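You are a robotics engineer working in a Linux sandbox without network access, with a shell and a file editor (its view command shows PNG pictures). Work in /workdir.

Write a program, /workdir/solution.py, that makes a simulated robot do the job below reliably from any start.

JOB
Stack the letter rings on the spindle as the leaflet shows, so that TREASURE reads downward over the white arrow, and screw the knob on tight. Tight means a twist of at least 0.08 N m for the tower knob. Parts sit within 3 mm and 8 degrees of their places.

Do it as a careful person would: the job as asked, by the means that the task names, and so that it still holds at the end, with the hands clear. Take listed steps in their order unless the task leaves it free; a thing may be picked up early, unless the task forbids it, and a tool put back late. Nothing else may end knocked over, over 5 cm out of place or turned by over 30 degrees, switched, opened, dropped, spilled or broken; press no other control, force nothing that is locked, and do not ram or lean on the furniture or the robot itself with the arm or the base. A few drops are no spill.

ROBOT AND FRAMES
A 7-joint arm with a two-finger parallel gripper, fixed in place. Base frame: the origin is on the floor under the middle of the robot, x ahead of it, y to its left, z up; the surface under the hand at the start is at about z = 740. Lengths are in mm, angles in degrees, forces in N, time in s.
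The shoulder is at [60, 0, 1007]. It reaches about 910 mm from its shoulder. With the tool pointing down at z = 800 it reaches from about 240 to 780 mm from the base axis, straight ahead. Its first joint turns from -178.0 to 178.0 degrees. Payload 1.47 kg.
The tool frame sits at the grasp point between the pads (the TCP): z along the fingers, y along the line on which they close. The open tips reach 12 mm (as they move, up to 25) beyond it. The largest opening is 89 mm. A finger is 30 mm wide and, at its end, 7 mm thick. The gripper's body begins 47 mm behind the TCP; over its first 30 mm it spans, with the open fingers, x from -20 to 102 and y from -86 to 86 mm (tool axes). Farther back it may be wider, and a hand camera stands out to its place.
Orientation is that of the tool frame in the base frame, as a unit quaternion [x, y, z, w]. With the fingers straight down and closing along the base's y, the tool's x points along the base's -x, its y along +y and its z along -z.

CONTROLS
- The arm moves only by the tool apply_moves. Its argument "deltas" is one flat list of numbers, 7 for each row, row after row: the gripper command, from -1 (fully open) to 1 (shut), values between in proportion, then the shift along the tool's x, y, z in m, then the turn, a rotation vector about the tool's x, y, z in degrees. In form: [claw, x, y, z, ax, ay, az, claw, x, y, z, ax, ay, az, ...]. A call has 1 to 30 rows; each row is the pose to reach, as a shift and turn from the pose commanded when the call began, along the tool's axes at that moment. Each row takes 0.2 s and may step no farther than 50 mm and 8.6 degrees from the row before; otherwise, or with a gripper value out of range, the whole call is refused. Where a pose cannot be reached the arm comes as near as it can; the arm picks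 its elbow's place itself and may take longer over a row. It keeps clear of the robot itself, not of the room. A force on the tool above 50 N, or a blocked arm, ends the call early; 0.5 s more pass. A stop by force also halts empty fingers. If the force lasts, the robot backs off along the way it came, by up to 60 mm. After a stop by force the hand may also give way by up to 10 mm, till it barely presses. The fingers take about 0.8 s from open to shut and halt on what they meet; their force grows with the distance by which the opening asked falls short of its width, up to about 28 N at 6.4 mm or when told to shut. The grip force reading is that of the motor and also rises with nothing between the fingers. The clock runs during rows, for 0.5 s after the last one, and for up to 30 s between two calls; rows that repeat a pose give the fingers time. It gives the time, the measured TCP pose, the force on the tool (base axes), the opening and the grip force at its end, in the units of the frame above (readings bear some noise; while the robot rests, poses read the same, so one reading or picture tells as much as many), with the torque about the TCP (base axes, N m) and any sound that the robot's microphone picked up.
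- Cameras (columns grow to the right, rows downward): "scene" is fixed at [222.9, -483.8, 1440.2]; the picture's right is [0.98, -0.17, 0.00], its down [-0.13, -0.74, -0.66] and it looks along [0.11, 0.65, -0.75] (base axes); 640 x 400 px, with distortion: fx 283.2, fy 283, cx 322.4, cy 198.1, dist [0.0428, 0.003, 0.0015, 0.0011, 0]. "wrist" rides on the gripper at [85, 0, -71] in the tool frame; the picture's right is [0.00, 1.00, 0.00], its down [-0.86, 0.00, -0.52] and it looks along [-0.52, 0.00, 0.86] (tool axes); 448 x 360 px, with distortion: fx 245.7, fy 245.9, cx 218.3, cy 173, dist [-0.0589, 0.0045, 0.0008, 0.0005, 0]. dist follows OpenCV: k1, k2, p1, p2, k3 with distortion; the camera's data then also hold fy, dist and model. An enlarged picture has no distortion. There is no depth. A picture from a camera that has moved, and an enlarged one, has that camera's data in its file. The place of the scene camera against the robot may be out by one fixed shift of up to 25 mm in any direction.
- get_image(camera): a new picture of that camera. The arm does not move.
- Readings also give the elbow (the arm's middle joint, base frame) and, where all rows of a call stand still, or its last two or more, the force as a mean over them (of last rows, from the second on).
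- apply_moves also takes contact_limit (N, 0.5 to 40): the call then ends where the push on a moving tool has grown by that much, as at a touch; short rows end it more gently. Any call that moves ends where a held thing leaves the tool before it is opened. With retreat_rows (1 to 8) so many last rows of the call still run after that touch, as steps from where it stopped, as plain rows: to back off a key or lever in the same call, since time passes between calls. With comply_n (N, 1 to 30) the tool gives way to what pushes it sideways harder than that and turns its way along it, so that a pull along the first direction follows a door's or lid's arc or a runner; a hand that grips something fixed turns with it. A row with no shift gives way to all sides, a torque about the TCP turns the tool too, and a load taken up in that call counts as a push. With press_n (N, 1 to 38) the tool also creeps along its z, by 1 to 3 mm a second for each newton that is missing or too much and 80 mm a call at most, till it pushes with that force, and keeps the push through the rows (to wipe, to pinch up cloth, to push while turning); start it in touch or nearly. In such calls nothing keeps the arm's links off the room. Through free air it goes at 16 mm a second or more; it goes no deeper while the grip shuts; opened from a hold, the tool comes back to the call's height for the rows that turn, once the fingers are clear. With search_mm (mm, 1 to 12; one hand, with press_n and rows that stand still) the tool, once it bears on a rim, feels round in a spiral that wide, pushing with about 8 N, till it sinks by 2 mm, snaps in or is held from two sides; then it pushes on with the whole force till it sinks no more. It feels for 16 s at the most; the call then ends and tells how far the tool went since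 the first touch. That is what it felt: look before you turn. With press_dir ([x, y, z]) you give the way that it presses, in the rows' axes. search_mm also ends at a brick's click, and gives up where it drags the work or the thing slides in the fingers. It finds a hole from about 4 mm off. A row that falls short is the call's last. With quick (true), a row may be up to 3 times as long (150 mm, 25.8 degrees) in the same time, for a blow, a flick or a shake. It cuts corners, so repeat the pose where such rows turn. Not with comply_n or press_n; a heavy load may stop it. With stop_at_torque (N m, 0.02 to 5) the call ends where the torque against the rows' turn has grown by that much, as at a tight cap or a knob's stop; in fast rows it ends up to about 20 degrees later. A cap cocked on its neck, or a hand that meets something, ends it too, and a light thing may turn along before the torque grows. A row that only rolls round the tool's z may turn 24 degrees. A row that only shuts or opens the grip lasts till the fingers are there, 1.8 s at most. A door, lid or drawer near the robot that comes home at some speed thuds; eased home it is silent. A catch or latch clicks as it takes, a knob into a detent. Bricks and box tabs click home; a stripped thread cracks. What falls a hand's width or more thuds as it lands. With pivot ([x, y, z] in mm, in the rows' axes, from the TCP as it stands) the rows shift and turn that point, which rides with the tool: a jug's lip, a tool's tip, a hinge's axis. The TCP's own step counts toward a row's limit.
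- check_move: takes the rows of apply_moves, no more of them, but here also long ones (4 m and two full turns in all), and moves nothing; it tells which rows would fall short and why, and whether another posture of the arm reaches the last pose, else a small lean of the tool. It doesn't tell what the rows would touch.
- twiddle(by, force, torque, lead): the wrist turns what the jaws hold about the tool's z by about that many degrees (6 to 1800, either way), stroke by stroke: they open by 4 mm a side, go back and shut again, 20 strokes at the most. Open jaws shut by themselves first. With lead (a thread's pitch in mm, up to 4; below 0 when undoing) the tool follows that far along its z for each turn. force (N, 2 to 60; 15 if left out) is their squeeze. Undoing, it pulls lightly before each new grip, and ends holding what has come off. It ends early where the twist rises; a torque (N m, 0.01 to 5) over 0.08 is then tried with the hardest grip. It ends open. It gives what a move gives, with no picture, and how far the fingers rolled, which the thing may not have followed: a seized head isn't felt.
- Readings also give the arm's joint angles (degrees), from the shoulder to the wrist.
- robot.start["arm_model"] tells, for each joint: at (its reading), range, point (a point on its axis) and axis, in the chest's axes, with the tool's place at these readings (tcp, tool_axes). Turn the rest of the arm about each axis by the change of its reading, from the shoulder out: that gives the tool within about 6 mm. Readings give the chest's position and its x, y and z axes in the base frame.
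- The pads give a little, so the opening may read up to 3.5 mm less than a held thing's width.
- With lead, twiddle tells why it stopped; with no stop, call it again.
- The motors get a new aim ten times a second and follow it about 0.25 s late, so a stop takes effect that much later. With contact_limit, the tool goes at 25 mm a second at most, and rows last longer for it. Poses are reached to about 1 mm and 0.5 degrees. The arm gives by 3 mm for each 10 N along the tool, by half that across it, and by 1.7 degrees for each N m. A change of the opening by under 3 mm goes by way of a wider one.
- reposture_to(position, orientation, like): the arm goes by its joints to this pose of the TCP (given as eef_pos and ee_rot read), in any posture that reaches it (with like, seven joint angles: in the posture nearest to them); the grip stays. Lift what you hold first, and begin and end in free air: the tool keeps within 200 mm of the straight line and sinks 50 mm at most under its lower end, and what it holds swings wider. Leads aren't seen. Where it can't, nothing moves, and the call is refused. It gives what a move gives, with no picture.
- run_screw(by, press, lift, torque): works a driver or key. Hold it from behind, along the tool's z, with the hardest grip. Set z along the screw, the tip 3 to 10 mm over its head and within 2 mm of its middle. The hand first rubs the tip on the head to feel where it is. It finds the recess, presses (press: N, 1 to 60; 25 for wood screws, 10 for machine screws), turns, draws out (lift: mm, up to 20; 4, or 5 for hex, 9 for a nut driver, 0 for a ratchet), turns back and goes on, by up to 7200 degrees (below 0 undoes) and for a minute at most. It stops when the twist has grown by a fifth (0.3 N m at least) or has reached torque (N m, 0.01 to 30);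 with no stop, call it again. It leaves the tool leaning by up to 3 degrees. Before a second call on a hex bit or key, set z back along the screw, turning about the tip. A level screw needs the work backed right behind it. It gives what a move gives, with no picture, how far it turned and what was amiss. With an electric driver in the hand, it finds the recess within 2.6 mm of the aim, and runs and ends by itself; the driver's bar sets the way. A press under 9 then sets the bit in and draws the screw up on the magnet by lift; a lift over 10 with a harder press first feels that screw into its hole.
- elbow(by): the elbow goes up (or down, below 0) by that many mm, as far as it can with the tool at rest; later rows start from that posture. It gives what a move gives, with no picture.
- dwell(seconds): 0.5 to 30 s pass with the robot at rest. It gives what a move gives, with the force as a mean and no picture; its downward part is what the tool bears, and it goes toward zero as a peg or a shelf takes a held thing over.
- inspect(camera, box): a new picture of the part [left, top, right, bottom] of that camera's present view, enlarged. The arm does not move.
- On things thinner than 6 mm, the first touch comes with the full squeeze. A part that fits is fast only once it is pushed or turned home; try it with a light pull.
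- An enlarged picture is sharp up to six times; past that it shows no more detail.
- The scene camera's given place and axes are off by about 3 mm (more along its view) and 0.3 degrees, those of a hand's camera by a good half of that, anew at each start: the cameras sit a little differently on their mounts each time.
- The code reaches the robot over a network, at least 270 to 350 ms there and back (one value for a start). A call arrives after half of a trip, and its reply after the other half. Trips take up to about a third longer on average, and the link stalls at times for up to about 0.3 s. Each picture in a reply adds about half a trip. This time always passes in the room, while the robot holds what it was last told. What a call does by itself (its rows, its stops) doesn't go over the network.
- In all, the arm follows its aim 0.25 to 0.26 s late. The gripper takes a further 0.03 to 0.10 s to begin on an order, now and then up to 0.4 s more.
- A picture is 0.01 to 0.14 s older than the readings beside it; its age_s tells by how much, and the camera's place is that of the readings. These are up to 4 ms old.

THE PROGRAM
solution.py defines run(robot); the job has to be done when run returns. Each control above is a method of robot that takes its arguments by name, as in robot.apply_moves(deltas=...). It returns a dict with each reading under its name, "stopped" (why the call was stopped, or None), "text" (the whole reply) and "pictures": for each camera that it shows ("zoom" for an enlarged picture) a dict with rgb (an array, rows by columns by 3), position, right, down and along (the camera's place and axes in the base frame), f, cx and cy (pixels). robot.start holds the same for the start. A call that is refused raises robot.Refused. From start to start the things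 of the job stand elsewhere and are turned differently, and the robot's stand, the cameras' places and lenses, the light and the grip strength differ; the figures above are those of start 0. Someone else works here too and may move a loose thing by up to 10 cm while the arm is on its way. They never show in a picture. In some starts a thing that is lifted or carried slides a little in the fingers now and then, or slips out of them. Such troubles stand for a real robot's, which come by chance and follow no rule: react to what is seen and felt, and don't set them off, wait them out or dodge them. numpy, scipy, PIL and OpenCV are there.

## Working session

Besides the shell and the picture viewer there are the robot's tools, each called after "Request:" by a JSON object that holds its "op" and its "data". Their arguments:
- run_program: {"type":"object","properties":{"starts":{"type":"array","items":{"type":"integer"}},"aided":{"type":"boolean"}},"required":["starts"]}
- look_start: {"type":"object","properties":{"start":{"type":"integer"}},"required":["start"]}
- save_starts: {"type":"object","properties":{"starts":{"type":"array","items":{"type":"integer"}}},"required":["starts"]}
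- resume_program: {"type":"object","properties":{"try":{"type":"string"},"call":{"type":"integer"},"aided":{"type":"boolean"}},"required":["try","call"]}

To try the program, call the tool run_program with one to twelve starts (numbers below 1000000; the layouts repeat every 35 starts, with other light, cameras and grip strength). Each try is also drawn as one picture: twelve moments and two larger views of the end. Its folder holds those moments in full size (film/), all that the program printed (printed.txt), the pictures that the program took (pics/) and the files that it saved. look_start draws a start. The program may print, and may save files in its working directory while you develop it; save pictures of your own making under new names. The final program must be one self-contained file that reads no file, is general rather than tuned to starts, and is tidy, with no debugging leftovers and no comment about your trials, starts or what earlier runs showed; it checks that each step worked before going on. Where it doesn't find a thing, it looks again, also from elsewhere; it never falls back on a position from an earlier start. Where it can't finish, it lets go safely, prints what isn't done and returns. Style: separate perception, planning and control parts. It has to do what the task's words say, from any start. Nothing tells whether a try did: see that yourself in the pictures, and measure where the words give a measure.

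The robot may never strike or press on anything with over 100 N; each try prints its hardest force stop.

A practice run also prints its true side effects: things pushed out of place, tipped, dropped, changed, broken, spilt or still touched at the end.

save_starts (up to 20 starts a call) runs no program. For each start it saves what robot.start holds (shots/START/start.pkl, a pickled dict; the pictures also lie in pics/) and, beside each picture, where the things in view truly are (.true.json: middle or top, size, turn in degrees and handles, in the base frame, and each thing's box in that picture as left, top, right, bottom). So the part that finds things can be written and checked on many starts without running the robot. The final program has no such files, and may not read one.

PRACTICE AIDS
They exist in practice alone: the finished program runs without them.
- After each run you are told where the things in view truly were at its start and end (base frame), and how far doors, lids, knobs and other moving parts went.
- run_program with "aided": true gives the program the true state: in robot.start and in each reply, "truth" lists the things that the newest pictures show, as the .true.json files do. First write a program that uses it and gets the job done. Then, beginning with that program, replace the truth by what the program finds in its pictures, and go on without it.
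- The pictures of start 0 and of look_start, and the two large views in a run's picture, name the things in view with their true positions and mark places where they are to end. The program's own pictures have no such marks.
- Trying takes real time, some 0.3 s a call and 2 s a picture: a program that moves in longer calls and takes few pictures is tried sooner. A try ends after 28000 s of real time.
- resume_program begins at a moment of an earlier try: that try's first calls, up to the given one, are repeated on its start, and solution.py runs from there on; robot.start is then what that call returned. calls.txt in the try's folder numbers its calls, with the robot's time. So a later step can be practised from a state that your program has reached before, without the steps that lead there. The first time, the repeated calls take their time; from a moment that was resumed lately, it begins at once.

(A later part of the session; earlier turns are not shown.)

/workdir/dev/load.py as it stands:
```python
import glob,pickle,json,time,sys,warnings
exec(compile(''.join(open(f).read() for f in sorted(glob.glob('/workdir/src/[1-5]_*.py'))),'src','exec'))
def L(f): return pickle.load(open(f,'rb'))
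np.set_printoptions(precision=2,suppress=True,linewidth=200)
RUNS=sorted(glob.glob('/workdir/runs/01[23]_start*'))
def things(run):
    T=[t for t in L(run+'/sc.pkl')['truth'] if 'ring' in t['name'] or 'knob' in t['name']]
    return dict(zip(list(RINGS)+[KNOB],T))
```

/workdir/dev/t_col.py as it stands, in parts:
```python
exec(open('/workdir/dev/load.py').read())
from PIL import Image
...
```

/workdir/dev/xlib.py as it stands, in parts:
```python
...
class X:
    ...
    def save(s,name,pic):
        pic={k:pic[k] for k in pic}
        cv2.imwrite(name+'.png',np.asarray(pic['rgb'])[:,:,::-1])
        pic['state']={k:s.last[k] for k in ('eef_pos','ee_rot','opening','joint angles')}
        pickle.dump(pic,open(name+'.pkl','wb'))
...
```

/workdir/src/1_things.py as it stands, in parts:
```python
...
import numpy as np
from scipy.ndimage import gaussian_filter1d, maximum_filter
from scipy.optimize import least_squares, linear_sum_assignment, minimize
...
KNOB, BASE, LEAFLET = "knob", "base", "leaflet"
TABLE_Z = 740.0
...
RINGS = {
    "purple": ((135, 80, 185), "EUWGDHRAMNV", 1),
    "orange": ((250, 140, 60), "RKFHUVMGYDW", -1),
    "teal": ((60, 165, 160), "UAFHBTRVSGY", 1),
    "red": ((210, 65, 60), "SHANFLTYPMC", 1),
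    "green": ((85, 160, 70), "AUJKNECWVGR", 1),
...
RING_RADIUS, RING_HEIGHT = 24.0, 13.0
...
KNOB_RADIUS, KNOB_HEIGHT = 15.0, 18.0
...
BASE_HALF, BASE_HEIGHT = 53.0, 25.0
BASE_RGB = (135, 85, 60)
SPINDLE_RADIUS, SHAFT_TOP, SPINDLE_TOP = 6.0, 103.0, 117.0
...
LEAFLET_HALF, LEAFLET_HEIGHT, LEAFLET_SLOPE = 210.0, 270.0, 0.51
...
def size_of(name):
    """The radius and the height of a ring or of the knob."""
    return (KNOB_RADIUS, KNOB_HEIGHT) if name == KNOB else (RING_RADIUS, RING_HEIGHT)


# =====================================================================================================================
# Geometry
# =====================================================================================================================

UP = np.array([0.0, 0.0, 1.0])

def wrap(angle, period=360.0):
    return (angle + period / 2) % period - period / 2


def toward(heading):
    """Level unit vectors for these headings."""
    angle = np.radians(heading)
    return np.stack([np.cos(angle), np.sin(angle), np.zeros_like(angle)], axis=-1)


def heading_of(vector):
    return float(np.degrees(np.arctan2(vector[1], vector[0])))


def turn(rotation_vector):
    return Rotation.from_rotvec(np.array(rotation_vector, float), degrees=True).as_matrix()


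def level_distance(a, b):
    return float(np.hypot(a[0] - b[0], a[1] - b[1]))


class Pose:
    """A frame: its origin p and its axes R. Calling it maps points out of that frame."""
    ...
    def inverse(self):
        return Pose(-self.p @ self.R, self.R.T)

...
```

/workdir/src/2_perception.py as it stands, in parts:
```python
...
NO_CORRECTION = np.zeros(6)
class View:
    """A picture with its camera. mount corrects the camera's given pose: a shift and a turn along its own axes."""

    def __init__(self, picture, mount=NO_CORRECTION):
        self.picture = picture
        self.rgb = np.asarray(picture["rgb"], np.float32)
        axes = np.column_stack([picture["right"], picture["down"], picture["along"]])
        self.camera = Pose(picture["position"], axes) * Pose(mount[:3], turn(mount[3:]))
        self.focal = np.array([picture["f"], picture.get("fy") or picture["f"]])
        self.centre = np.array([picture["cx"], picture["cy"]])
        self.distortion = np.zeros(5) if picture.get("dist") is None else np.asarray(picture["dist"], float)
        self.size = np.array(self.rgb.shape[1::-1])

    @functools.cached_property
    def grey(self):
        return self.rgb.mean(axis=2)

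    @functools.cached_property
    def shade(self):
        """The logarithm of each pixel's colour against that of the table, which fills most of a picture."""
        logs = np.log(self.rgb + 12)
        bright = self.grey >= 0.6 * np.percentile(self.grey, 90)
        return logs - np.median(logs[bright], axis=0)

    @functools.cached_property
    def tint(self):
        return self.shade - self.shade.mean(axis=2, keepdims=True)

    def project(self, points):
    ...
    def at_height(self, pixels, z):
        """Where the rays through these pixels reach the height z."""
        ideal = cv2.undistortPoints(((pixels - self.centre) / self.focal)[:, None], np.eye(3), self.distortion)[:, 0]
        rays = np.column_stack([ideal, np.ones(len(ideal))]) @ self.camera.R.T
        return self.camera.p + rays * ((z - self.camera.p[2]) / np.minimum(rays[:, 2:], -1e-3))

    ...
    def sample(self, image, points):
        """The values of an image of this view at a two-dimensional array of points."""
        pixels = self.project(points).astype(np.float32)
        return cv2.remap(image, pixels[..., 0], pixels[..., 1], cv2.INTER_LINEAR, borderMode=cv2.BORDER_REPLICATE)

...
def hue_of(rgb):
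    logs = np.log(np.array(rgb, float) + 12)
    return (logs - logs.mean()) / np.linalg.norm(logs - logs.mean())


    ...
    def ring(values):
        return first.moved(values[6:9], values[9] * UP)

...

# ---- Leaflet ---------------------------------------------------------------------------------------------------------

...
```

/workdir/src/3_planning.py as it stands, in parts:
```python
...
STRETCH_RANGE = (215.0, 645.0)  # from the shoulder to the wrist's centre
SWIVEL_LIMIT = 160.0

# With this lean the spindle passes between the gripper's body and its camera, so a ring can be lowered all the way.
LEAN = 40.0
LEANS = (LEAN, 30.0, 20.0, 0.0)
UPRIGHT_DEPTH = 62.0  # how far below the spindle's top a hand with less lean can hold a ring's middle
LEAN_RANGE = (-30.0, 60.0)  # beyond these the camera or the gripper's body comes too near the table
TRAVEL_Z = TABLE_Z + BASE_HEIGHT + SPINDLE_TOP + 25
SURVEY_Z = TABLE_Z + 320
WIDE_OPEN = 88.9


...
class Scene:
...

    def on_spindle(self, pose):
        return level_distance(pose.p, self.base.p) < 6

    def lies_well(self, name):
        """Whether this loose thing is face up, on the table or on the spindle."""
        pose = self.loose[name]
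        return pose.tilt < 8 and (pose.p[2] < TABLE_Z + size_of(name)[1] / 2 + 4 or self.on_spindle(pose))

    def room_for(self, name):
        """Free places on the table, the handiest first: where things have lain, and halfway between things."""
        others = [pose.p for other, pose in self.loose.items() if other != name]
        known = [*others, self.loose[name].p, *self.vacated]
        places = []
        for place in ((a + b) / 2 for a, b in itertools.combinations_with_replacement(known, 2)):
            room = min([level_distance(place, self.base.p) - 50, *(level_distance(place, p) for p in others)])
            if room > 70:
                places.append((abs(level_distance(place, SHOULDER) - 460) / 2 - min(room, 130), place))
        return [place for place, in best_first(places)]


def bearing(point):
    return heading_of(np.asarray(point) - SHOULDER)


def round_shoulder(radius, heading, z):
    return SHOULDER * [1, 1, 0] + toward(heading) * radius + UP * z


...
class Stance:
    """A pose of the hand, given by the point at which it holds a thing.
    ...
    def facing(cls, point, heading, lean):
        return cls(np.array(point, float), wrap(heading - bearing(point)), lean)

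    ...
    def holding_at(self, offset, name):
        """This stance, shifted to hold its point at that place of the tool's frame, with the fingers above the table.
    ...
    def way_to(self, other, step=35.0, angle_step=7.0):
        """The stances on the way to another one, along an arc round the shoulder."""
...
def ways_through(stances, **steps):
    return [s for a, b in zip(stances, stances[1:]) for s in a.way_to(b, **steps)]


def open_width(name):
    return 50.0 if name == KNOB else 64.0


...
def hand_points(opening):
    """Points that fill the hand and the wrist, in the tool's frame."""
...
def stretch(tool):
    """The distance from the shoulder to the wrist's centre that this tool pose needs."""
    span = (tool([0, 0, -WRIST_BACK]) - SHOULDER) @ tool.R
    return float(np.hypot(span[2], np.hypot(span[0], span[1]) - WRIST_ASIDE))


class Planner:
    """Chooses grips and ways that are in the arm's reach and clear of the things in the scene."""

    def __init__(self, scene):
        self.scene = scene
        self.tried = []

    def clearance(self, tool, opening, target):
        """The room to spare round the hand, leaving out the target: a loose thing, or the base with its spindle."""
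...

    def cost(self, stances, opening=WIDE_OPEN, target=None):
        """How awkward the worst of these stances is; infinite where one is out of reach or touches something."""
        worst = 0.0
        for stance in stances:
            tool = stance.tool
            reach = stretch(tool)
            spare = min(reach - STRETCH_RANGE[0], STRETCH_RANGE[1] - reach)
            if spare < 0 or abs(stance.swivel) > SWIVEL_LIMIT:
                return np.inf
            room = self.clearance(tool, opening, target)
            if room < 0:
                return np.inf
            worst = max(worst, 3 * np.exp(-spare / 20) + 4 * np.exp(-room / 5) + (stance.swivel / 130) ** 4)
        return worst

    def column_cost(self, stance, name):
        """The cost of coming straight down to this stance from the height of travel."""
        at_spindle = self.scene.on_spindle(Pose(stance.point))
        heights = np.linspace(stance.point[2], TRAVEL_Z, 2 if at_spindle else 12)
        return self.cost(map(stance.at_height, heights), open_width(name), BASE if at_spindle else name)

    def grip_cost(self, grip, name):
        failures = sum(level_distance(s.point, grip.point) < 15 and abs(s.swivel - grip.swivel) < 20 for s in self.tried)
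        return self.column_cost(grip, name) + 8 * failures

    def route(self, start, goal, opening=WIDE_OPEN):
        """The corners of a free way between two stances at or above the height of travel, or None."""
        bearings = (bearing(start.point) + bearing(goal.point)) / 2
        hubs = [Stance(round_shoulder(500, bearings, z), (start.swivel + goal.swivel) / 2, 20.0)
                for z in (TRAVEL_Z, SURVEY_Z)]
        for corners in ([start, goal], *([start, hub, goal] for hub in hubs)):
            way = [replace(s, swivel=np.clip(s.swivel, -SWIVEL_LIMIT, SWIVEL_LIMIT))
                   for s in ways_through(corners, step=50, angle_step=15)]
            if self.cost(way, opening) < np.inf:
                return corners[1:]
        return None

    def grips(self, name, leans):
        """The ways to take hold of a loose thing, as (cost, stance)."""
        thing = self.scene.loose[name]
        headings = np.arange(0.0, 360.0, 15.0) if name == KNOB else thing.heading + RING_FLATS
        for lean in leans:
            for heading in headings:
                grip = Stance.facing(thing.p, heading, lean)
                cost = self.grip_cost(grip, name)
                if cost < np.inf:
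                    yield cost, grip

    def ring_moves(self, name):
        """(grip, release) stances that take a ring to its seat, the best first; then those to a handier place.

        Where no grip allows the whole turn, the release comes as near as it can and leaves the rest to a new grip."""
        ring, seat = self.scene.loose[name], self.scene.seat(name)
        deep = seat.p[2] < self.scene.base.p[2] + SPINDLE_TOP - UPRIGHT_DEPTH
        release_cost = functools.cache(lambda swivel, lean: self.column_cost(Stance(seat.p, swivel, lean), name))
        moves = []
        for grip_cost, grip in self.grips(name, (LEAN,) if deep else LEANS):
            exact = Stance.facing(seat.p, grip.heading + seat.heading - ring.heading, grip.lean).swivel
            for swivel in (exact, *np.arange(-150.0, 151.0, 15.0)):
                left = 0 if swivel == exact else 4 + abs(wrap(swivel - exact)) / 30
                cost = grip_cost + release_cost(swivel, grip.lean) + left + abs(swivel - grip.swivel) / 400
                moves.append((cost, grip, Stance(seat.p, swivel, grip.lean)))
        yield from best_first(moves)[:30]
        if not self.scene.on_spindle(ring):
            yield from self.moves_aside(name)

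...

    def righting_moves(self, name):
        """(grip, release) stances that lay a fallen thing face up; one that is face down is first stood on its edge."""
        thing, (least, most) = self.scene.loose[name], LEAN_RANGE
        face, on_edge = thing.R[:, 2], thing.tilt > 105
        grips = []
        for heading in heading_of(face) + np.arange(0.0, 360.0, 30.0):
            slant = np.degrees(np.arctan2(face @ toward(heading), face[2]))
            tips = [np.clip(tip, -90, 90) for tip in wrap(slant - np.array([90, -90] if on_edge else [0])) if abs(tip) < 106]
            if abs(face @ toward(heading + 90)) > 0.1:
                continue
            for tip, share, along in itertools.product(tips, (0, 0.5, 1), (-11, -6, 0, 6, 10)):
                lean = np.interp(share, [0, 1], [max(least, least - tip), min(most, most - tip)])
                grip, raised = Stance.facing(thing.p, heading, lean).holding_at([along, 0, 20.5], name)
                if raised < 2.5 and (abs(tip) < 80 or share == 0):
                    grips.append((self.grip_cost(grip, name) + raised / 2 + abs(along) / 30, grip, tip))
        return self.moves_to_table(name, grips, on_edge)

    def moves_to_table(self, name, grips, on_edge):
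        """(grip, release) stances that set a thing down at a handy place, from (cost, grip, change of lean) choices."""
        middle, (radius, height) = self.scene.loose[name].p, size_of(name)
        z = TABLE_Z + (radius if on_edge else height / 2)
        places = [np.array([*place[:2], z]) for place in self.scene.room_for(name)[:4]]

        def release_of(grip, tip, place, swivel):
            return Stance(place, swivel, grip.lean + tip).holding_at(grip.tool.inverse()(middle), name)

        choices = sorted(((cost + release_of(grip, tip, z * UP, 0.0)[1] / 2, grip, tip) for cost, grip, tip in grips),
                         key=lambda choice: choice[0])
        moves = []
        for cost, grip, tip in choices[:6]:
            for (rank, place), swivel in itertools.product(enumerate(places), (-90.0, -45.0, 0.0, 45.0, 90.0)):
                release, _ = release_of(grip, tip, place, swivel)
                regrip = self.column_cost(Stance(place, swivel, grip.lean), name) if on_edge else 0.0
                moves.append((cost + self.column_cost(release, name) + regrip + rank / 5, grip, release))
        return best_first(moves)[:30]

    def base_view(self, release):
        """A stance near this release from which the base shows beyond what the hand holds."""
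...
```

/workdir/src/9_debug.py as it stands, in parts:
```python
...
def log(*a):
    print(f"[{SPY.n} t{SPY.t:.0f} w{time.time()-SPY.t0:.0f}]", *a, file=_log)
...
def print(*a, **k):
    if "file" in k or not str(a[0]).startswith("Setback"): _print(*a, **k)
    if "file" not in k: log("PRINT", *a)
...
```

View /workdir/pics/c.png

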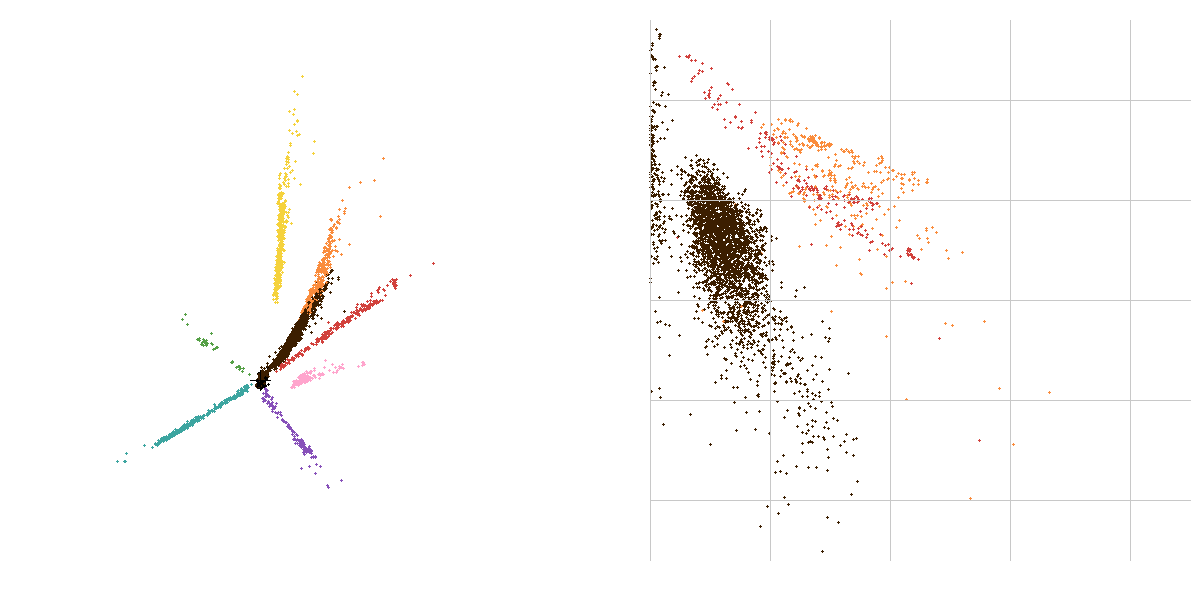

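```bash
cd /workdir; python - <<'E'
import re
p='src/2_perception.py'; s=open(p).read()
s=s.replace('''    """A picture with its camera. mount corrects the camera's given pose: a shift and a turn along its own axes."""

    def __init__(self, picture, mount=NO_CORRECTION):
        self.picture = picture
''','''    """A picture with its camera. mount corrects the camera's given pose: a shift and a turn along its own axes.

    whole is the view of which this one is an enlarged part."""

    def __init__(self, picture, mount=NO_CORRECTION, whole=None):
        self.picture, self.whole = picture, whole or self
''')
s=s.replace('''    @functools.cached_property
    def shade(self):
        """The logarithm of each pixel's colour against that of the table, which fills most of a picture."""
        logs = np.log(self.rgb + 12)
        bright = self.grey >= 0.6 * np.percentile(self.grey, 90)
        return logs - np.median(logs[bright], axis=0)
''','''    @functools.cached_property
    def shade(self):
        """The logarithm of each pixel's colour against that of the table, which fills most of a whole picture."""
        bright = self.whole.grey >= 0.6 * np.percentile(self.whole.grey, 90)
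        return np.log((self.rgb + 12) / (np.median(self.whole.rgb[bright], axis=0) + 12))
''')
s=s.replace('''# ---- Leaflet ---''','''# ---- Things that have fallen -----------------------------------------------------------------------------------------

def colour_mask(view, name):
    """For each pixel, how much it has the colour of this ring or of the knob, from 0 to 1."""
    colourful, dark = np.linalg.norm(view.tint, axis=2), -view.shade.mean(axis=2)
    if name == KNOB:
        return np.clip((dark - 0.3) / 0.4, 0, 1) * (colourful < 0.13)
    hue = hue_of(RINGS[name][0]).astype(np.float32)
    least = 0.25 + 0.3 * dark if hue @ hue_of(BASE_RGB) > np.cos(np.radians(30)) else 0.1
    return ((view.tint @ hue > colourful * np.cos(np.radians(17))) & (colourful > least)).astype(np.float32)


def patches_of(view, name):
    """The patches that have this thing's colour and about its size in any pose, as (size against the usual, pixel)."""
    radius, height = size_of(name)
    mask = cv2.morphologyEx((colour_mask(view, name) > 0.5).astype(np.uint8), cv2.MORPH_CLOSE, np.ones((3, 3)))
    _, _, stats, middles = cv2.connectedComponentsWithStats(mask)
    depths = view.camera.inverse()(view.at_height(middles, TABLE_Z + height))[:, 2]
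    sizes = stats[:, cv2.CC_STAT_AREA] * (depths / view.focal[0] / radius) ** 2 / np.pi
    return [(size, pixel) for size, pixel in zip(sizes[1:], middles[1:]) if 0.12 < size < 3]


def fit_cylinder(views, name, point):
    """The pose near this point whose outline best covers the thing's colour in all views, or None.

    Which of its two ends the pose's z points to is left open."""
    radius, height = size_of(name)
    circle = toward(np.arange(0.0, 360.0, 15.0)) * radius
    rims = np.vstack([circle + UP * height / 2, circle - UP * height / 2])
    gains = [cv2.resize(colour_mask(view, name), None, fx=0.5, fy=0.5, interpolation=cv2.INTER_AREA) - 0.35
             for view in views]

    def pose_of(values):
        return Pose(point + values[:3], turn([values[3], values[4], 0]))

    def covered(values):
        total, area = 0.0, 1.0
        for view, gain in zip(views, gains):
            corners = cv2.convexHull(np.int32(8 * view.project(pose_of(values)(rims)) - 4))
            outline = cv2.fillConvexPoly(np.zeros(gain.shape, np.uint8), corners, 255, cv2.LINE_AA, 4)
            total, area = total + np.vdot(outline, gain), area + outline.sum()
        return total, area

    def refine(first, steps):
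        simplex = first + np.vstack([np.zeros(len(first)), np.diag(steps)])
        return minimize(lambda values: -covered(values)[0], first, method="Nelder-Mead",
                        options={"initial_simplex": simplex, "xatol": 0.3, "fatol": np.inf})

    place = refine(np.zeros(5), [12, 12, 12, 5, 5]).x[:3]
    guesses = [np.r_[place, tilt * toward(heading)[:2]] for tilt in (10, 35, 60, 90) for heading in range(0, 360, 20)]
    guesses.sort(key=lambda values: -covered(values)[0])
    best = min((refine(guess, [4, 4, 4, 12, 12]) for guess in guesses[:4]), key=lambda fit: fit.fun).x
    total, area = covered(best)
    return pose_of(best) if total / area > 0.15 else None


def faces_camera(view, pose):
    """The cosine between a pose's z and the way to the camera."""
    return float(pose.R[:, 2] @ (view.camera.p - pose.p) / np.linalg.norm(view.camera.p - pose.p))


def looks_like_top(view, name, pose):
    """Whether the end of the thing that the pose's z points to is its top: lettered on a ring, closed on the knob."""
    def circles(*radii):
        points = np.multiply.outer(radii, toward(np.arange(0.0, 360.0, 2.0))) + UP * size_of(name)[1] / 2
        return np.log(view.sample(view.grey, pose(points)) + 12)

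    if name == KNOB:
        return np.median(circles(7, 9)) - np.percentile(circles(1, 2, 3), 35) < 0.3
    band = circles(16, 17.5, 19)
    return np.percentile(np.abs(band - gaussian_filter1d(band, 6, axis=1, mode="wrap")), 60) > 0.05


def read_fallen(views, name, point, expected_top=UP):
    """The pose of a ring or the knob that lies near this point in any way, from views of several sides; or None.

    Where neither of its ends shows, its top is taken to be the one that is nearer to the expected direction."""
    pose = fit_cylinder(views, name, point)
    if pose is None:
        return None
    ends = [pose, pose * Pose([0, 0, 0], turn([180, 0, 0]))]
    votes = sum(sign * faces_camera(view, end) * (1 if looks_like_top(view, name, end) else -1)
                for sign, end in zip((1, -1), ends) for view in views if 0.3 < faces_camera(view, end) < 0.99)
    return ends[int((votes or pose.R[:, 2] @ expected_top) < 0)]


# ---- Leaflet ---''',1)
open(p,'w').write(s)
E
cat > dev/t_fall.py <<'E'
exec(open('/workdir/dev/load.py').read())
rng=np.random.default_rng(0)
for f in sorted(glob.glob('/workdir/runs/0[12]*_start*/f[0-9][0-9].pkl')):
    d=L(f); t=d['truth']; n=d['name']; full=View(d['pics'][0],d['mount']); views=[View(p,d['mount'],full) for p in d['pics'][1:]]
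    c=np.array(t['centre']); P=[(round(float(s),2),int(level_distance(full.at_height(px[None],c[2])[0],c))) for s,px in patches_of(full,n)]
    t0=time.time(); pose=read_fallen(views,n,c+rng.normal(0,6,3))
    if pose is None: print(f[-16:],n,'NONE'); continue
    ends=[pose,pose*Pose([0,0,0],turn([180,0,0]))]
    info=[(round(faces_camera(v,e)*s,2),bool(looks_like_top(v,n,e))) for s,e in zip((1,-1),ends) for v in views if faces_camera(v,e)>0.2]
    print(f[-14:-4],n,t['tilt'],round(pose.tilt),pose.p-c,f'{time.time()-t0:.1f}s',' '.join(f'{a}{"TB"[not b]}' for a,b in info),sorted(P,key=lambda x:x[1])[:4],len(P))
E
python dev/t_fall.py; python - <<'E'
exec(open('/workdir/dev/load.py').read())
for r in RUNS[:5]:
    for k in ('c0','b0','k'):
        a,b=View(L(f'{r}/{k}.pkl')),View(L(f'{r}/{k}f.pkl')); px=np.array([[x,y] for x in range(20,430,20) for y in range(20,340,20)],float); P=a.at_height(px,745)[None]
        print(np.median(a.sample(a.rgb,P)[0]/b.sample(b.rgb,P)[0],axis=0),end=' ')
    print()
E
```

```text
start1/f01 yellow 90 90 [0.   0.5  0.16] 0.6s -0.44B [(0.39, 0), (0.26, 366)] 2
start1/f02 yellow 180 177 [0.23 0.96 0.62] 0.4s -1.0B -0.89B -0.87B [(0.95, 1), (0.5, 368), (0.54, 379)] 3
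start1/f03 knob 90 88 [ 0.36  0.47 -1.36] 0.4s 0.31T -0.34B [(0.81, 0), (0.67, 145), (0.18, 238), (0.17, 435)] 6
start1/f04 knob 180 173 [-0.09  0.74 -1.49] 0.4s -0.99B -0.83B -0.94B [(0.93, 0), (0.77, 151), (0.14, 275), (0.15, 282)] 7
start1/f05 purple 0 3 [-0.27  0.86  0.89] 0.5s 1.0T 0.87T 0.85T 0.89T [(1.03, 1), (1.15, 159)] 2
start1/f06 green 0 1 [0.21 0.53 0.22] 0.4s 1.0T 0.87T 0.86T [(1.1, 2)] 1
start1/f07 red 163 161 [0.22 0.03 0.39] 0.6s -0.94B -0.73B -0.89B -0.99B [(0.96, 1), (1.96, 515)] 2
start1/f08 orange 0 4 [0.34 0.36 0.58] 0.5s 1.0T 0.88T 0.87T 0.88T [(0.92, 1), (0.6, 279), (0.73, 297), (0.85, 370)] 7
tart15/f01 yellow 90 90 [ 0.88 -0.37  0.79] 0.5s -0.45B [(0.42, 0), (0.21, 351), (0.14, 381)] 3
tart19/f01 pink 90 90 [-0.83  0.95 -0.1 ] 0.4s 0.47T -0.46B [(0.47, 1)] 1
tart19/f02 knob 0 7 [-0.28  0.66 -1.09] 0.4s 0.99T 0.85T 0.93T [(0.69, 3), (0.36, 136), (0.14, 248), (0.25, 275)] 5
tart19/f03 knob 0 8 [-0.23  1.2  -0.98] 0.4s 0.99T 0.85T 0.93T [(0.59, 3), (0.35, 133), (0.22, 269), (1.08, 370)] 4
start9/f01 pink 90 90 [ 0.36 -0.35  0.65] 0.4s 0.44T [(0.46, 0)] 1
start9/f02 pink 180 177 [0.53 0.72 1.31] 0.4s -1.0B -0.9B -0.86B [(1.06, 1)] 1
start9/f03 knob 90 28 [ 0.15  1.18 -2.14] 0.4s 0.9T 0.72B 0.67T [(0.83, 1), (1.32, 246), (0.28, 305), (0.38, 307)] 15
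start9/f04 knob 180 173 [ 1.23  0.48 -0.45] 0.4s -0.99B -0.86B -0.93B [(0.99, 2), (1.34, 248), (0.32, 311), (0.28, 311)] 14
start9/f05 purple 180 177 [0.25 0.37 1.06] 0.4s -1.0B -0.87B -0.88B [(1.06, 1), (1.49, 390)] 2
start9/f06 orange 0 3 [0.73 0.5  1.67] 0.6s 1.0T 0.85T 0.81T 0.86T [(1.16, 1), (0.75, 174), (0.69, 222), (2.48, 237)] 5
start9/f07 green 0 5 [0.99 0.38 1.34] 0.5s 1.0T 0.86T 0.8T 0.86T [(0.98, 4), (1.53, 257)] 2
[1.   1.   0.99] [0.84 0.84 0.84] [0.98 0.98 0.98] 
[1.06 1.06 1.06] [0.97 0.97 0.97] [0.99 0.99 0.99] 
[0.89 0.89 0.89] [0.95 0.95 0.94] [0.96 0.96 0.96] 
[0.95 0.95 0.95] [0.89 0.89 0.89] [0.97 0.97 0.97] 
[1.17 1.16 1.16] [0.99 0.99 0.99] [0.97 0.97 0.97] 
```

```bash
cd /workdir; cat > dev/v_mask.py <<'E'
exec(open('/workdir/dev/load.py').read())
from PIL import Image
rows=[]
for f in sorted(glob.glob('/workdir/runs/019_start*/f[0-9][0-9].pkl')):
    d=L(f); n=d['name']
    if n!=KNOB: continue
    full=View(d['pics'][0],d['mount']); views=[View(p,d['mount'],full) for p in d['pics'][1:4]]; ims=[]
    for v in views:
        dark=-v.shade.mean(2); g=cv2.GaussianBlur(dark,(0,0),1.5); gr=np.hypot(*np.gradient(g))
        for im in (np.clip(dark/2,0,1),colour_mask(v,n)):
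            ims.append((im[90:270,134:314]*255).astype(np.uint8))
    rows.append(np.hstack(ims))
Image.fromarray(np.vstack(rows[:5])).save('pics/d.png')
E
python dev/v_mask.py
```

```text
(no output)
```

View /workdir/pics/d.png

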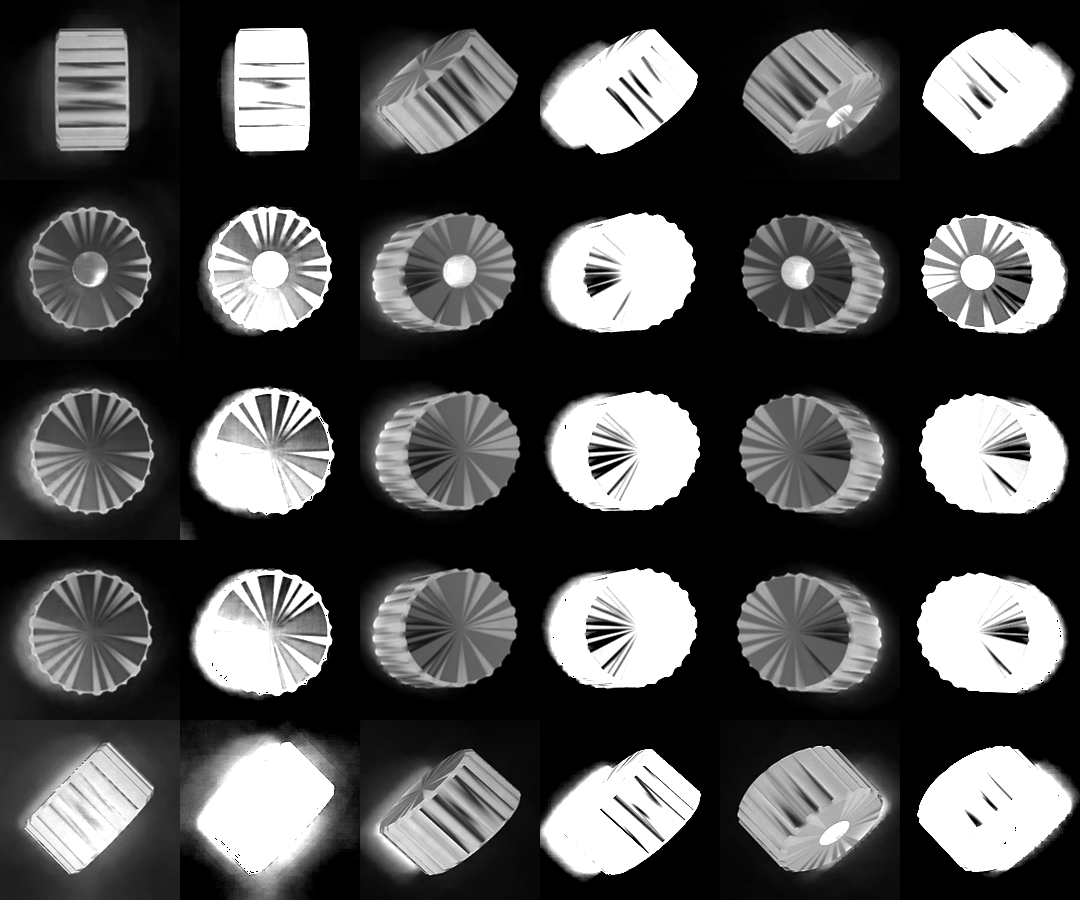

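```bash
cd /workdir; python - <<'E'
p='src/2_perception.py'; s=open(p).read()
old=s[s.index('def colour_mask'):s.index('def patches_of')]
new='''def colour_mask(view, name):
    """The pixels that have the colour of this ring or of the knob."""
    colourful, dark = np.linalg.norm(view.tint, axis=2), -view.shade.mean(axis=2)
    if name == KNOB:
        # Its sharp edges and ribs tell the knob from its own shadow.
        sharp = np.abs(cv2.GaussianBlur(dark, (0, 0), 1) - cv2.GaussianBlur(dark, (0, 0), 2)) > 0.03
        ribbed = binary_erosion(binary_fill_holes(binary_dilation(sharp, iterations=3)), iterations=4)
        return ribbed & (dark > 0.3) & (colourful < 0.15)
    hue = hue_of(RINGS[name][0]).astype(np.float32)
    least = 0.25 + 0.3 * dark if hue @ hue_of(BASE_RGB) > np.cos(np.radians(30)) else 0.1
    return (view.tint @ hue > colourful * np.cos(np.radians(17))) & (colourful > least)


'''
s=s.replace(old,new)
s=s.replace("(colour_mask(view, name) > 0.5).astype(np.uint8)","np.uint8(colour_mask(view, name))")
s=s.replace("""    gains = [cv2.resize(colour_mask(view, name), None, fx=0.5, fy=0.5, interpolation=cv2.INTER_AREA) - 0.35
             for view in views]""","""    gains = [cv2.resize(np.float32(colour_mask(view, name)), None, fx=0.5, fy=0.5, interpolation=cv2.INTER_AREA) - 0.35
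             for view in views]""")
open(p,'w').write(s)
p='src/1_things.py'; s=open(p).read()
s=s.replace("from scipy.ndimage import gaussian_filter1d, maximum_filter","from scipy.ndimage import binary_dilation, binary_erosion, binary_fill_holes, gaussian_filter1d, maximum_filter")
open(p,'w').write(s)
E
python dev/t_fall.py | grep knob; python dev/v_mask.py
```

```text
start1/f03 knob 90 89 [ 0.12  0.18 -0.24] 0.5s 0.28T -0.36B [(0.9, 1), (0.15, 87), (1.1, 146), (0.18, 168)] 13
start1/f04 knob 180 177 [-0.2   0.32 -0.88] 0.5s -1.0B -0.87B -0.91B [(1.07, 0), (0.14, 92), (1.06, 153), (0.17, 174)] 13
tart19/f02 knob 0 3 [-0.27 -0.04 -0.67] 0.6s 0.99T 0.91T 0.87T [(1.11, 1), (0.66, 144), (0.17, 254), (0.83, 264)] 6
tart19/f03 knob 0 1 [-0.3   0.51 -0.44] 0.6s 1.0T 0.9T 0.89T [(1.14, 2), (0.72, 149), (0.2, 247), (0.82, 257)] 6
start9/f03 knob 90 90 [-0.02  0.11 -0.17] 0.5s -0.42B [(1.01, 2), (0.13, 212), (1.95, 254), (0.19, 268)] 31
start9/f04 knob 180 177 [ 1.01 -0.03  0.13] 0.5s -1.0B -0.91B -0.87B [(1.21, 2), (0.17, 221), (1.86, 254), (0.2, 268)] 28
```

View /workdir/pics/d.png

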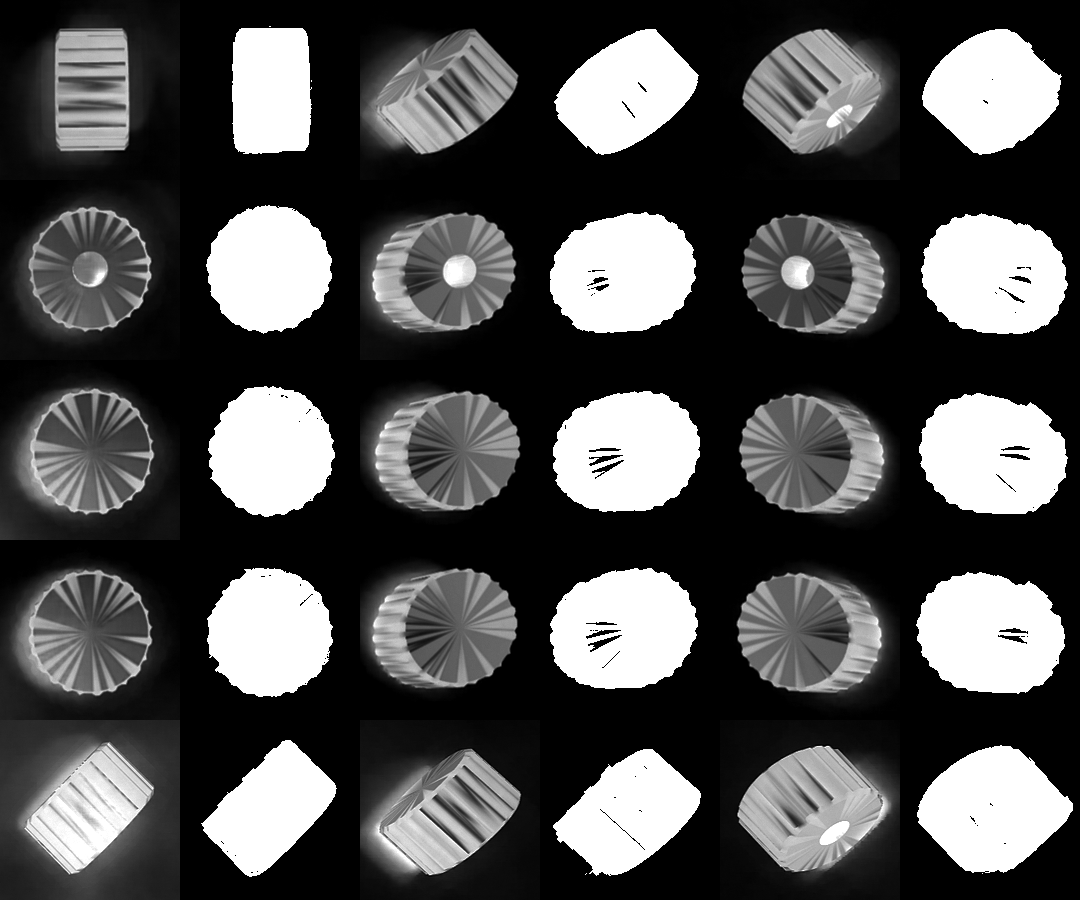

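```bash
cd /workdir; cp -r src src_old1; python - <<'E'
p='src/3_planning.py'; s=open(p).read()
s=s.replace('''SURVEY_Z = TABLE_Z + 320
''','''SURVEY_Z = TABLE_Z + 320
CARRY_Z = TABLE_Z + 50  # what is carried clears the loose things and has not far to fall
''')
s=s.replace('''LEANS = (LEAN, 30.0, 20.0, 0.0)
''','''LEANS = (LEAN, 30.0, 20.0, 0.0)
DEEP_LEANS = (38.0, 52.0)
''')
s=s.replace('''    def on_spindle(self, pose):
        return level_distance(pose.p, self.base.p) < 6
''','''    def on_spindle(self, pose):
        return self.base is not None and level_distance(pose.p, self.base.p) < 6

    def is_deep(self, name):
        """Whether this ring's seat lies so far down the spindle that the hand has to lean fully."""
        return self.seat(name).p[2] < self.base.p[2] + SPINDLE_TOP - UPRIGHT_DEPTH

    def is_seated(self, name, ring, tolerance):
        seat = self.seat(name)
        return (self.on_spindle(ring) and abs(ring.p[2] - seat.p[2]) < 3
                and abs(wrap(ring.heading - seat.heading)) < tolerance)
''')
old=s[s.index('    def lies_well'):s.index('    def room_for')]
s=s.replace(old,'''    def lies_well(self, name):
        """Whether this loose thing is face up: flat on the table, or a ring on the spindle."""
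        pose = self.loose[name]
        if name != KNOB and self.on_spindle(pose):
            return pose.tilt < 30
        return pose.tilt < 8 and pose.p[2] < TABLE_Z + size_of(name)[1] / 2 + 3

''')
old=s[s.index('class Planner:'):s.index('    def cost(')]
s=s.replace(old,'''class Kinematics:
    """The arm's joints. They follow the hand by the least motion, so a posture depends on the way that led to it."""

    def __init__(self, start):
        model, chest = start["arm_model"], Pose(start["chest position"], np.transpose(start["chest axes"]))
        self.given, self.limits = np.array(model["at"]), np.array(model["range"])
        self.points, self.axes = chest(model["point"]), np.array(model["axis"]) @ chest.R.T
        self.tool = chest * Pose(model["tcp"], np.transpose(model["tool_axes"]))

    def links(self, joints):
        """The tool's pose in this posture, and a point and the direction of each joint's axis."""
        turns = turn(self.axes * (joints - self.given)[:, None])
        frame, points, axes = Pose([0, 0, 0]), [], []
        for point, axis, R in zip(self.points, self.axes, turns):
            points.append(frame(point))
            axes.append(frame.R @ axis)
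            frame = frame * Pose(point - R @ point, R)
        return frame * self.tool, np.array(points), np.array(axes)

    def step(self, joints, goal):
        """The posture that takes the tool to a nearby pose, with the places of elbow and wrist; None if it strains."""
        for _ in range(12):
            tool, points, axes = self.links(joints)
            error = np.r_[(goal.p - tool.p) / 1000, Rotation.from_matrix(goal.R @ tool.R.T).as_rotvec()]
            if np.linalg.norm(error) < 2e-3:
                return joints, points[3], points[4]
            effect = np.vstack([np.cross(axes, tool.p - points).T / 1000, axes.T])
            change = np.degrees(effect.T @ np.linalg.solve(effect @ effect.T + 1e-4 * np.eye(6), error))
            joints = joints + change * min(1, 15 / np.abs(change).max())
        return None

    def spare(self, joints):
        return np.minimum(joints - self.limits[:, 0], self.limits[:, 1] - joints).min()


def rest_stance(point):
    """A stance high above the table, on this point's side, at which the arm may change its posture."""
    return Stance(round_shoulder(450, bearing(point), SURVEY_Z))


def rest_posture(stance):
    """The plain posture, with the elbow up, at a rest stance."""
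    return np.array([bearing(stance.point), -5.5, 0.0, 105.0, 0.0, 80.5, 0.0])


class Planner:
    """Chooses grips and ways that are in the arm's reach and clear of the things in the scene."""

    def __init__(self, scene, kinematics):
        self.scene, self.kinematics = scene, kinematics
        self.tried = []

    def clearance(self, points, target=None):
        """The room to spare round these points, leaving out the target: a loose thing, or the base with its spindle."""
        scene = self.scene

        def from_cylinder(axis, radius, top):
            return np.maximum(np.hypot(*(points[:, :2] - axis[:2]).T) - radius, points[:, 2] - top).min()

        rooms = [from_cylinder(pose.p, size_of(name)[0], pose.p[2] + half_height(name, pose)) - 2
                 for name, pose in scene.loose.items() if name != target and not scene.on_spindle(pose)]
        if scene.base is not None and target != BASE:
            local, foot = scene.base.inverse()(points), scene.base.p
            rooms += [np.maximum(np.abs(local[:, :2]).max(axis=1) - BASE_HALF, local[:, 2]).min() - 2.5,
                      from_cylinder(foot, RING_RADIUS, foot[2] + scene.stacked * RING_HEIGHT) - 5,
                      from_cylinder(foot, SPINDLE_RADIUS, foot[2] + SPINDLE_TOP) - 9]
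        if scene.leaflet is not None:
            back, side, up = scene.leaflet.inverse()(points).T
            front = (LEAFLET_SLOPE * up - back) / np.hypot(1, LEAFLET_SLOPE)
            beside = np.minimum(np.abs(side) - LEAFLET_HALF, front + 80)
            rooms.append(np.max([front, beside, up - LEAFLET_HEIGHT], axis=0).min() - 10)
        return min(rooms, default=np.inf)

    def joints_allow(self, joints, way):
        """Whether, from this posture on, the joints stay off their limits and the forearm clear along this way."""
        least = min(8.0, self.kinematics.spare(joints) - 1)
        for stance in way:
            posture = self.kinematics.step(joints, stance.tool)
            if posture is None:
                return False
            joints, elbow, wrist = posture
            forearm = np.linspace(elbow, wrist, 8)
            room = min(self.clearance(forearm), forearm[:, 2].min() - TABLE_Z - 10)
            if self.kinematics.spare(joints) < least or room < FOREARM_RADIUS:
                return False
        return True

''')
s=s.replace("room = self.clearance(tool, opening, target)","room = self.clearance(tool(hand_points(opening)), target)")
s=s.replace("SWIVEL_LIMIT = 160.0\n","SWIVEL_LIMIT = 160.0\nFOREARM_RADIUS = 48.0\n")
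old=s[s.index('    def route('):s.index('    def grips(')]
s=s.replace(old,'''    def high_way(self, start, goal):
        """The stances of a free way between two stances at or above the height of travel, or None."""
        bearings = (bearing(start.point) + bearing(goal.point)) / 2
        hubs = [Stance(round_shoulder(500, bearings, z), (start.swivel + goal.swivel) / 2, 20.0)
                for z in (TRAVEL_Z, SURVEY_Z)]
        for corners in ([start, goal], *([start, hub, goal] for hub in hubs)):
            way = ways_through(corners)
            if self.cost(replace(s, swivel=np.clip(s.swivel, -SWIVEL_LIMIT, SWIVEL_LIMIT)) for s in way) < np.inf:
                return way
        return None

    def route(self, start, goal, load=None):
        """The stances of a free way that ends at or above the goal, or None.

        The named load is kept low over the table till something is in its way."""
        first, last = (s.at_height(max(s.point[2], TRAVEL_Z)) for s in (start, goal))
        way = self.high_way(first, last)
        if way is None:
            return None
        way, low = [first, *way], 0
        if load and start.point[2] < CARRY_Z + 1:
            low = len(list(itertools.takewhile(lambda s: self.carries_low(s, load), way)))
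        if low == len(way) and goal.point[2] < CARRY_Z:
            return ways_through([start, *(s.at_height(CARRY_Z) for s in way)])
        while low and self.column_cost(way[low - 1].at_height(CARRY_Z), load) == np.inf:
            low -= 1
        return ways_through([start, *(s.at_height(CARRY_Z) for s in way[:low]), *way[max(low - 1, 0):]])

    def carries_low(self, stance, load):
        stance = stance.at_height(CARRY_Z)
        points = stance.tool(hand_points(open_width(load)))
        return (level_distance(stance.point, self.scene.base.p) > 115 and self.clearance(points, load) > 8
                and stretch(stance.tool) > STRETCH_RANGE[0])

    def whole_way(self, start, name, grip, release):
        """All stances from the start, over the grip, to the release; None if a part of the way isn't free."""
        stops = [grip, release]
        if self.scene.on_spindle(Pose(release.point)) and not self.scene.on_spindle(Pose(grip.point)):
            stops.insert(1, self.base_view(release))
        way = [start]
        for stop in stops:
            part = self.route(way[-1], stop, None if stop is grip else name)
            if part is None:
                return None
            way += part + part[-1].way_to(stop)
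        return way[1:]

''')
s=s.replace('''        deep = seat.p[2] < self.scene.base.p[2] + SPINDLE_TOP - UPRIGHT_DEPTH
''','').replace("(LEAN,) if deep else LEANS","(LEAN,) if self.scene.is_deep(name) else LEANS")
old=s[s.index('    def righting_moves'):s.index('    def moves_to_table')]
s=s.replace(old,'''    def righting_moves(self, name):
        """(grip, release) stances that lay a fallen thing face up; one that is face down is first stood on its edge."""
        thing, (least, most) = self.scene.loose[name], LEAN_RANGE
        face, on_edge = thing.R[:, 2], thing.tilt > 105
        grips = []
        for heading in heading_of(face) + np.arange(0.0, 360.0, 15.0):
            if abs(face @ toward(heading + 90)) > 0.14:
                continue
            slant = np.degrees(np.arctan2(face @ toward(heading), face[2]))
            tips = [np.clip(tip, -90, 90) for tip in wrap(slant - np.array([90, -90] if on_edge else [0])) if abs(tip) < 106]
            for tip, along, depth in itertools.product(tips, (-11, -6, 0, 6, 10), (20.5, 24)):
                ends = max(least, least - tip), min(most, most - tip)
                for lean in np.linspace(*ends, 1 + int((ends[1] - ends[0]) / 29)):
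                    grip, raised = Stance.facing(thing.p, heading, lean).holding_at([along, 0, depth], name)
                    if raised < 2.5:
                        grips.append((self.grip_cost(grip, name) + raised / 2 + abs(along) / 30 + depth / 5, grip, tip))
        return self.moves_to_table(name, grips, on_edge)

''')
open(p,'w').write(s)
p='src/1_things.py'; s=open(p).read()
s=s.replace('''    return (KNOB_RADIUS, KNOB_HEIGHT) if name == KNOB else (RING_RADIUS, RING_HEIGHT)
''','''    return (KNOB_RADIUS, KNOB_HEIGHT) if name == KNOB else (RING_RADIUS, RING_HEIGHT)


def half_height(name, pose):
    """How far a ring or the knob reaches above and below its middle in this pose."""
    (radius, height), tilt = size_of(name), np.radians(pose.tilt)
    return radius * np.sin(tilt) + height / 2 * abs(np.cos(tilt))
''')
open(p,'w').write(s)
E
cat dev/t_right.py
```

```text
exec(open('dev/load.py').read())
for run in RUNS[:9:2]:
    T=things(run); sc=Scene(); pl=Planner(sc)
    sc.loose={n:Pose.level(np.array(t['centre'])+[0,0,.5*(n!=KNOB)],t['yaw']-90) for n,t in T.items()}
    sc.base,_=read_base(View(L(f'{run}/b0.pkl')),Pose([*L(f'{run}/b0.pkl')['state']['eef_pos'][:2],765]),0,30)
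    r=read_leaflet(View(L(f'{run}/v1.pkl'))) or read_leaflet(View(L(f'{run}/v0.pkl')))
    if r is None: continue
    sc.leaflet,sc.order=r; out=[]; t0=time.time()
    for n in ('purple','red','pink',KNOB):
        keep=sc.loose[n]; sc.loose[n]=keep*Pose([0,0,0],turn([180,0,0]))
        for k in range(2):
            M=pl.righting_moves(n)
            if not M: out.append(n+' NONE'); break
            g,r=M[0]; sc.loose[n]=r.tool*g.tool.inverse()*sc.loose[n]
            out.append(f'{n[:3]} l{g.lean:.0f}>{r.lean:.0f} s{g.swivel:.0f}>{r.swivel:.0f} z{sc.loose[n].p[2]:.1f} t{sc.loose[n].tilt:.0f}')
        sc.loose[n]=keep
    print(run[-7:],' | '.join(out),[len(pl.views_round(p.p)) for p in sc.loose.values()],round(time.time()-t0,1))
```

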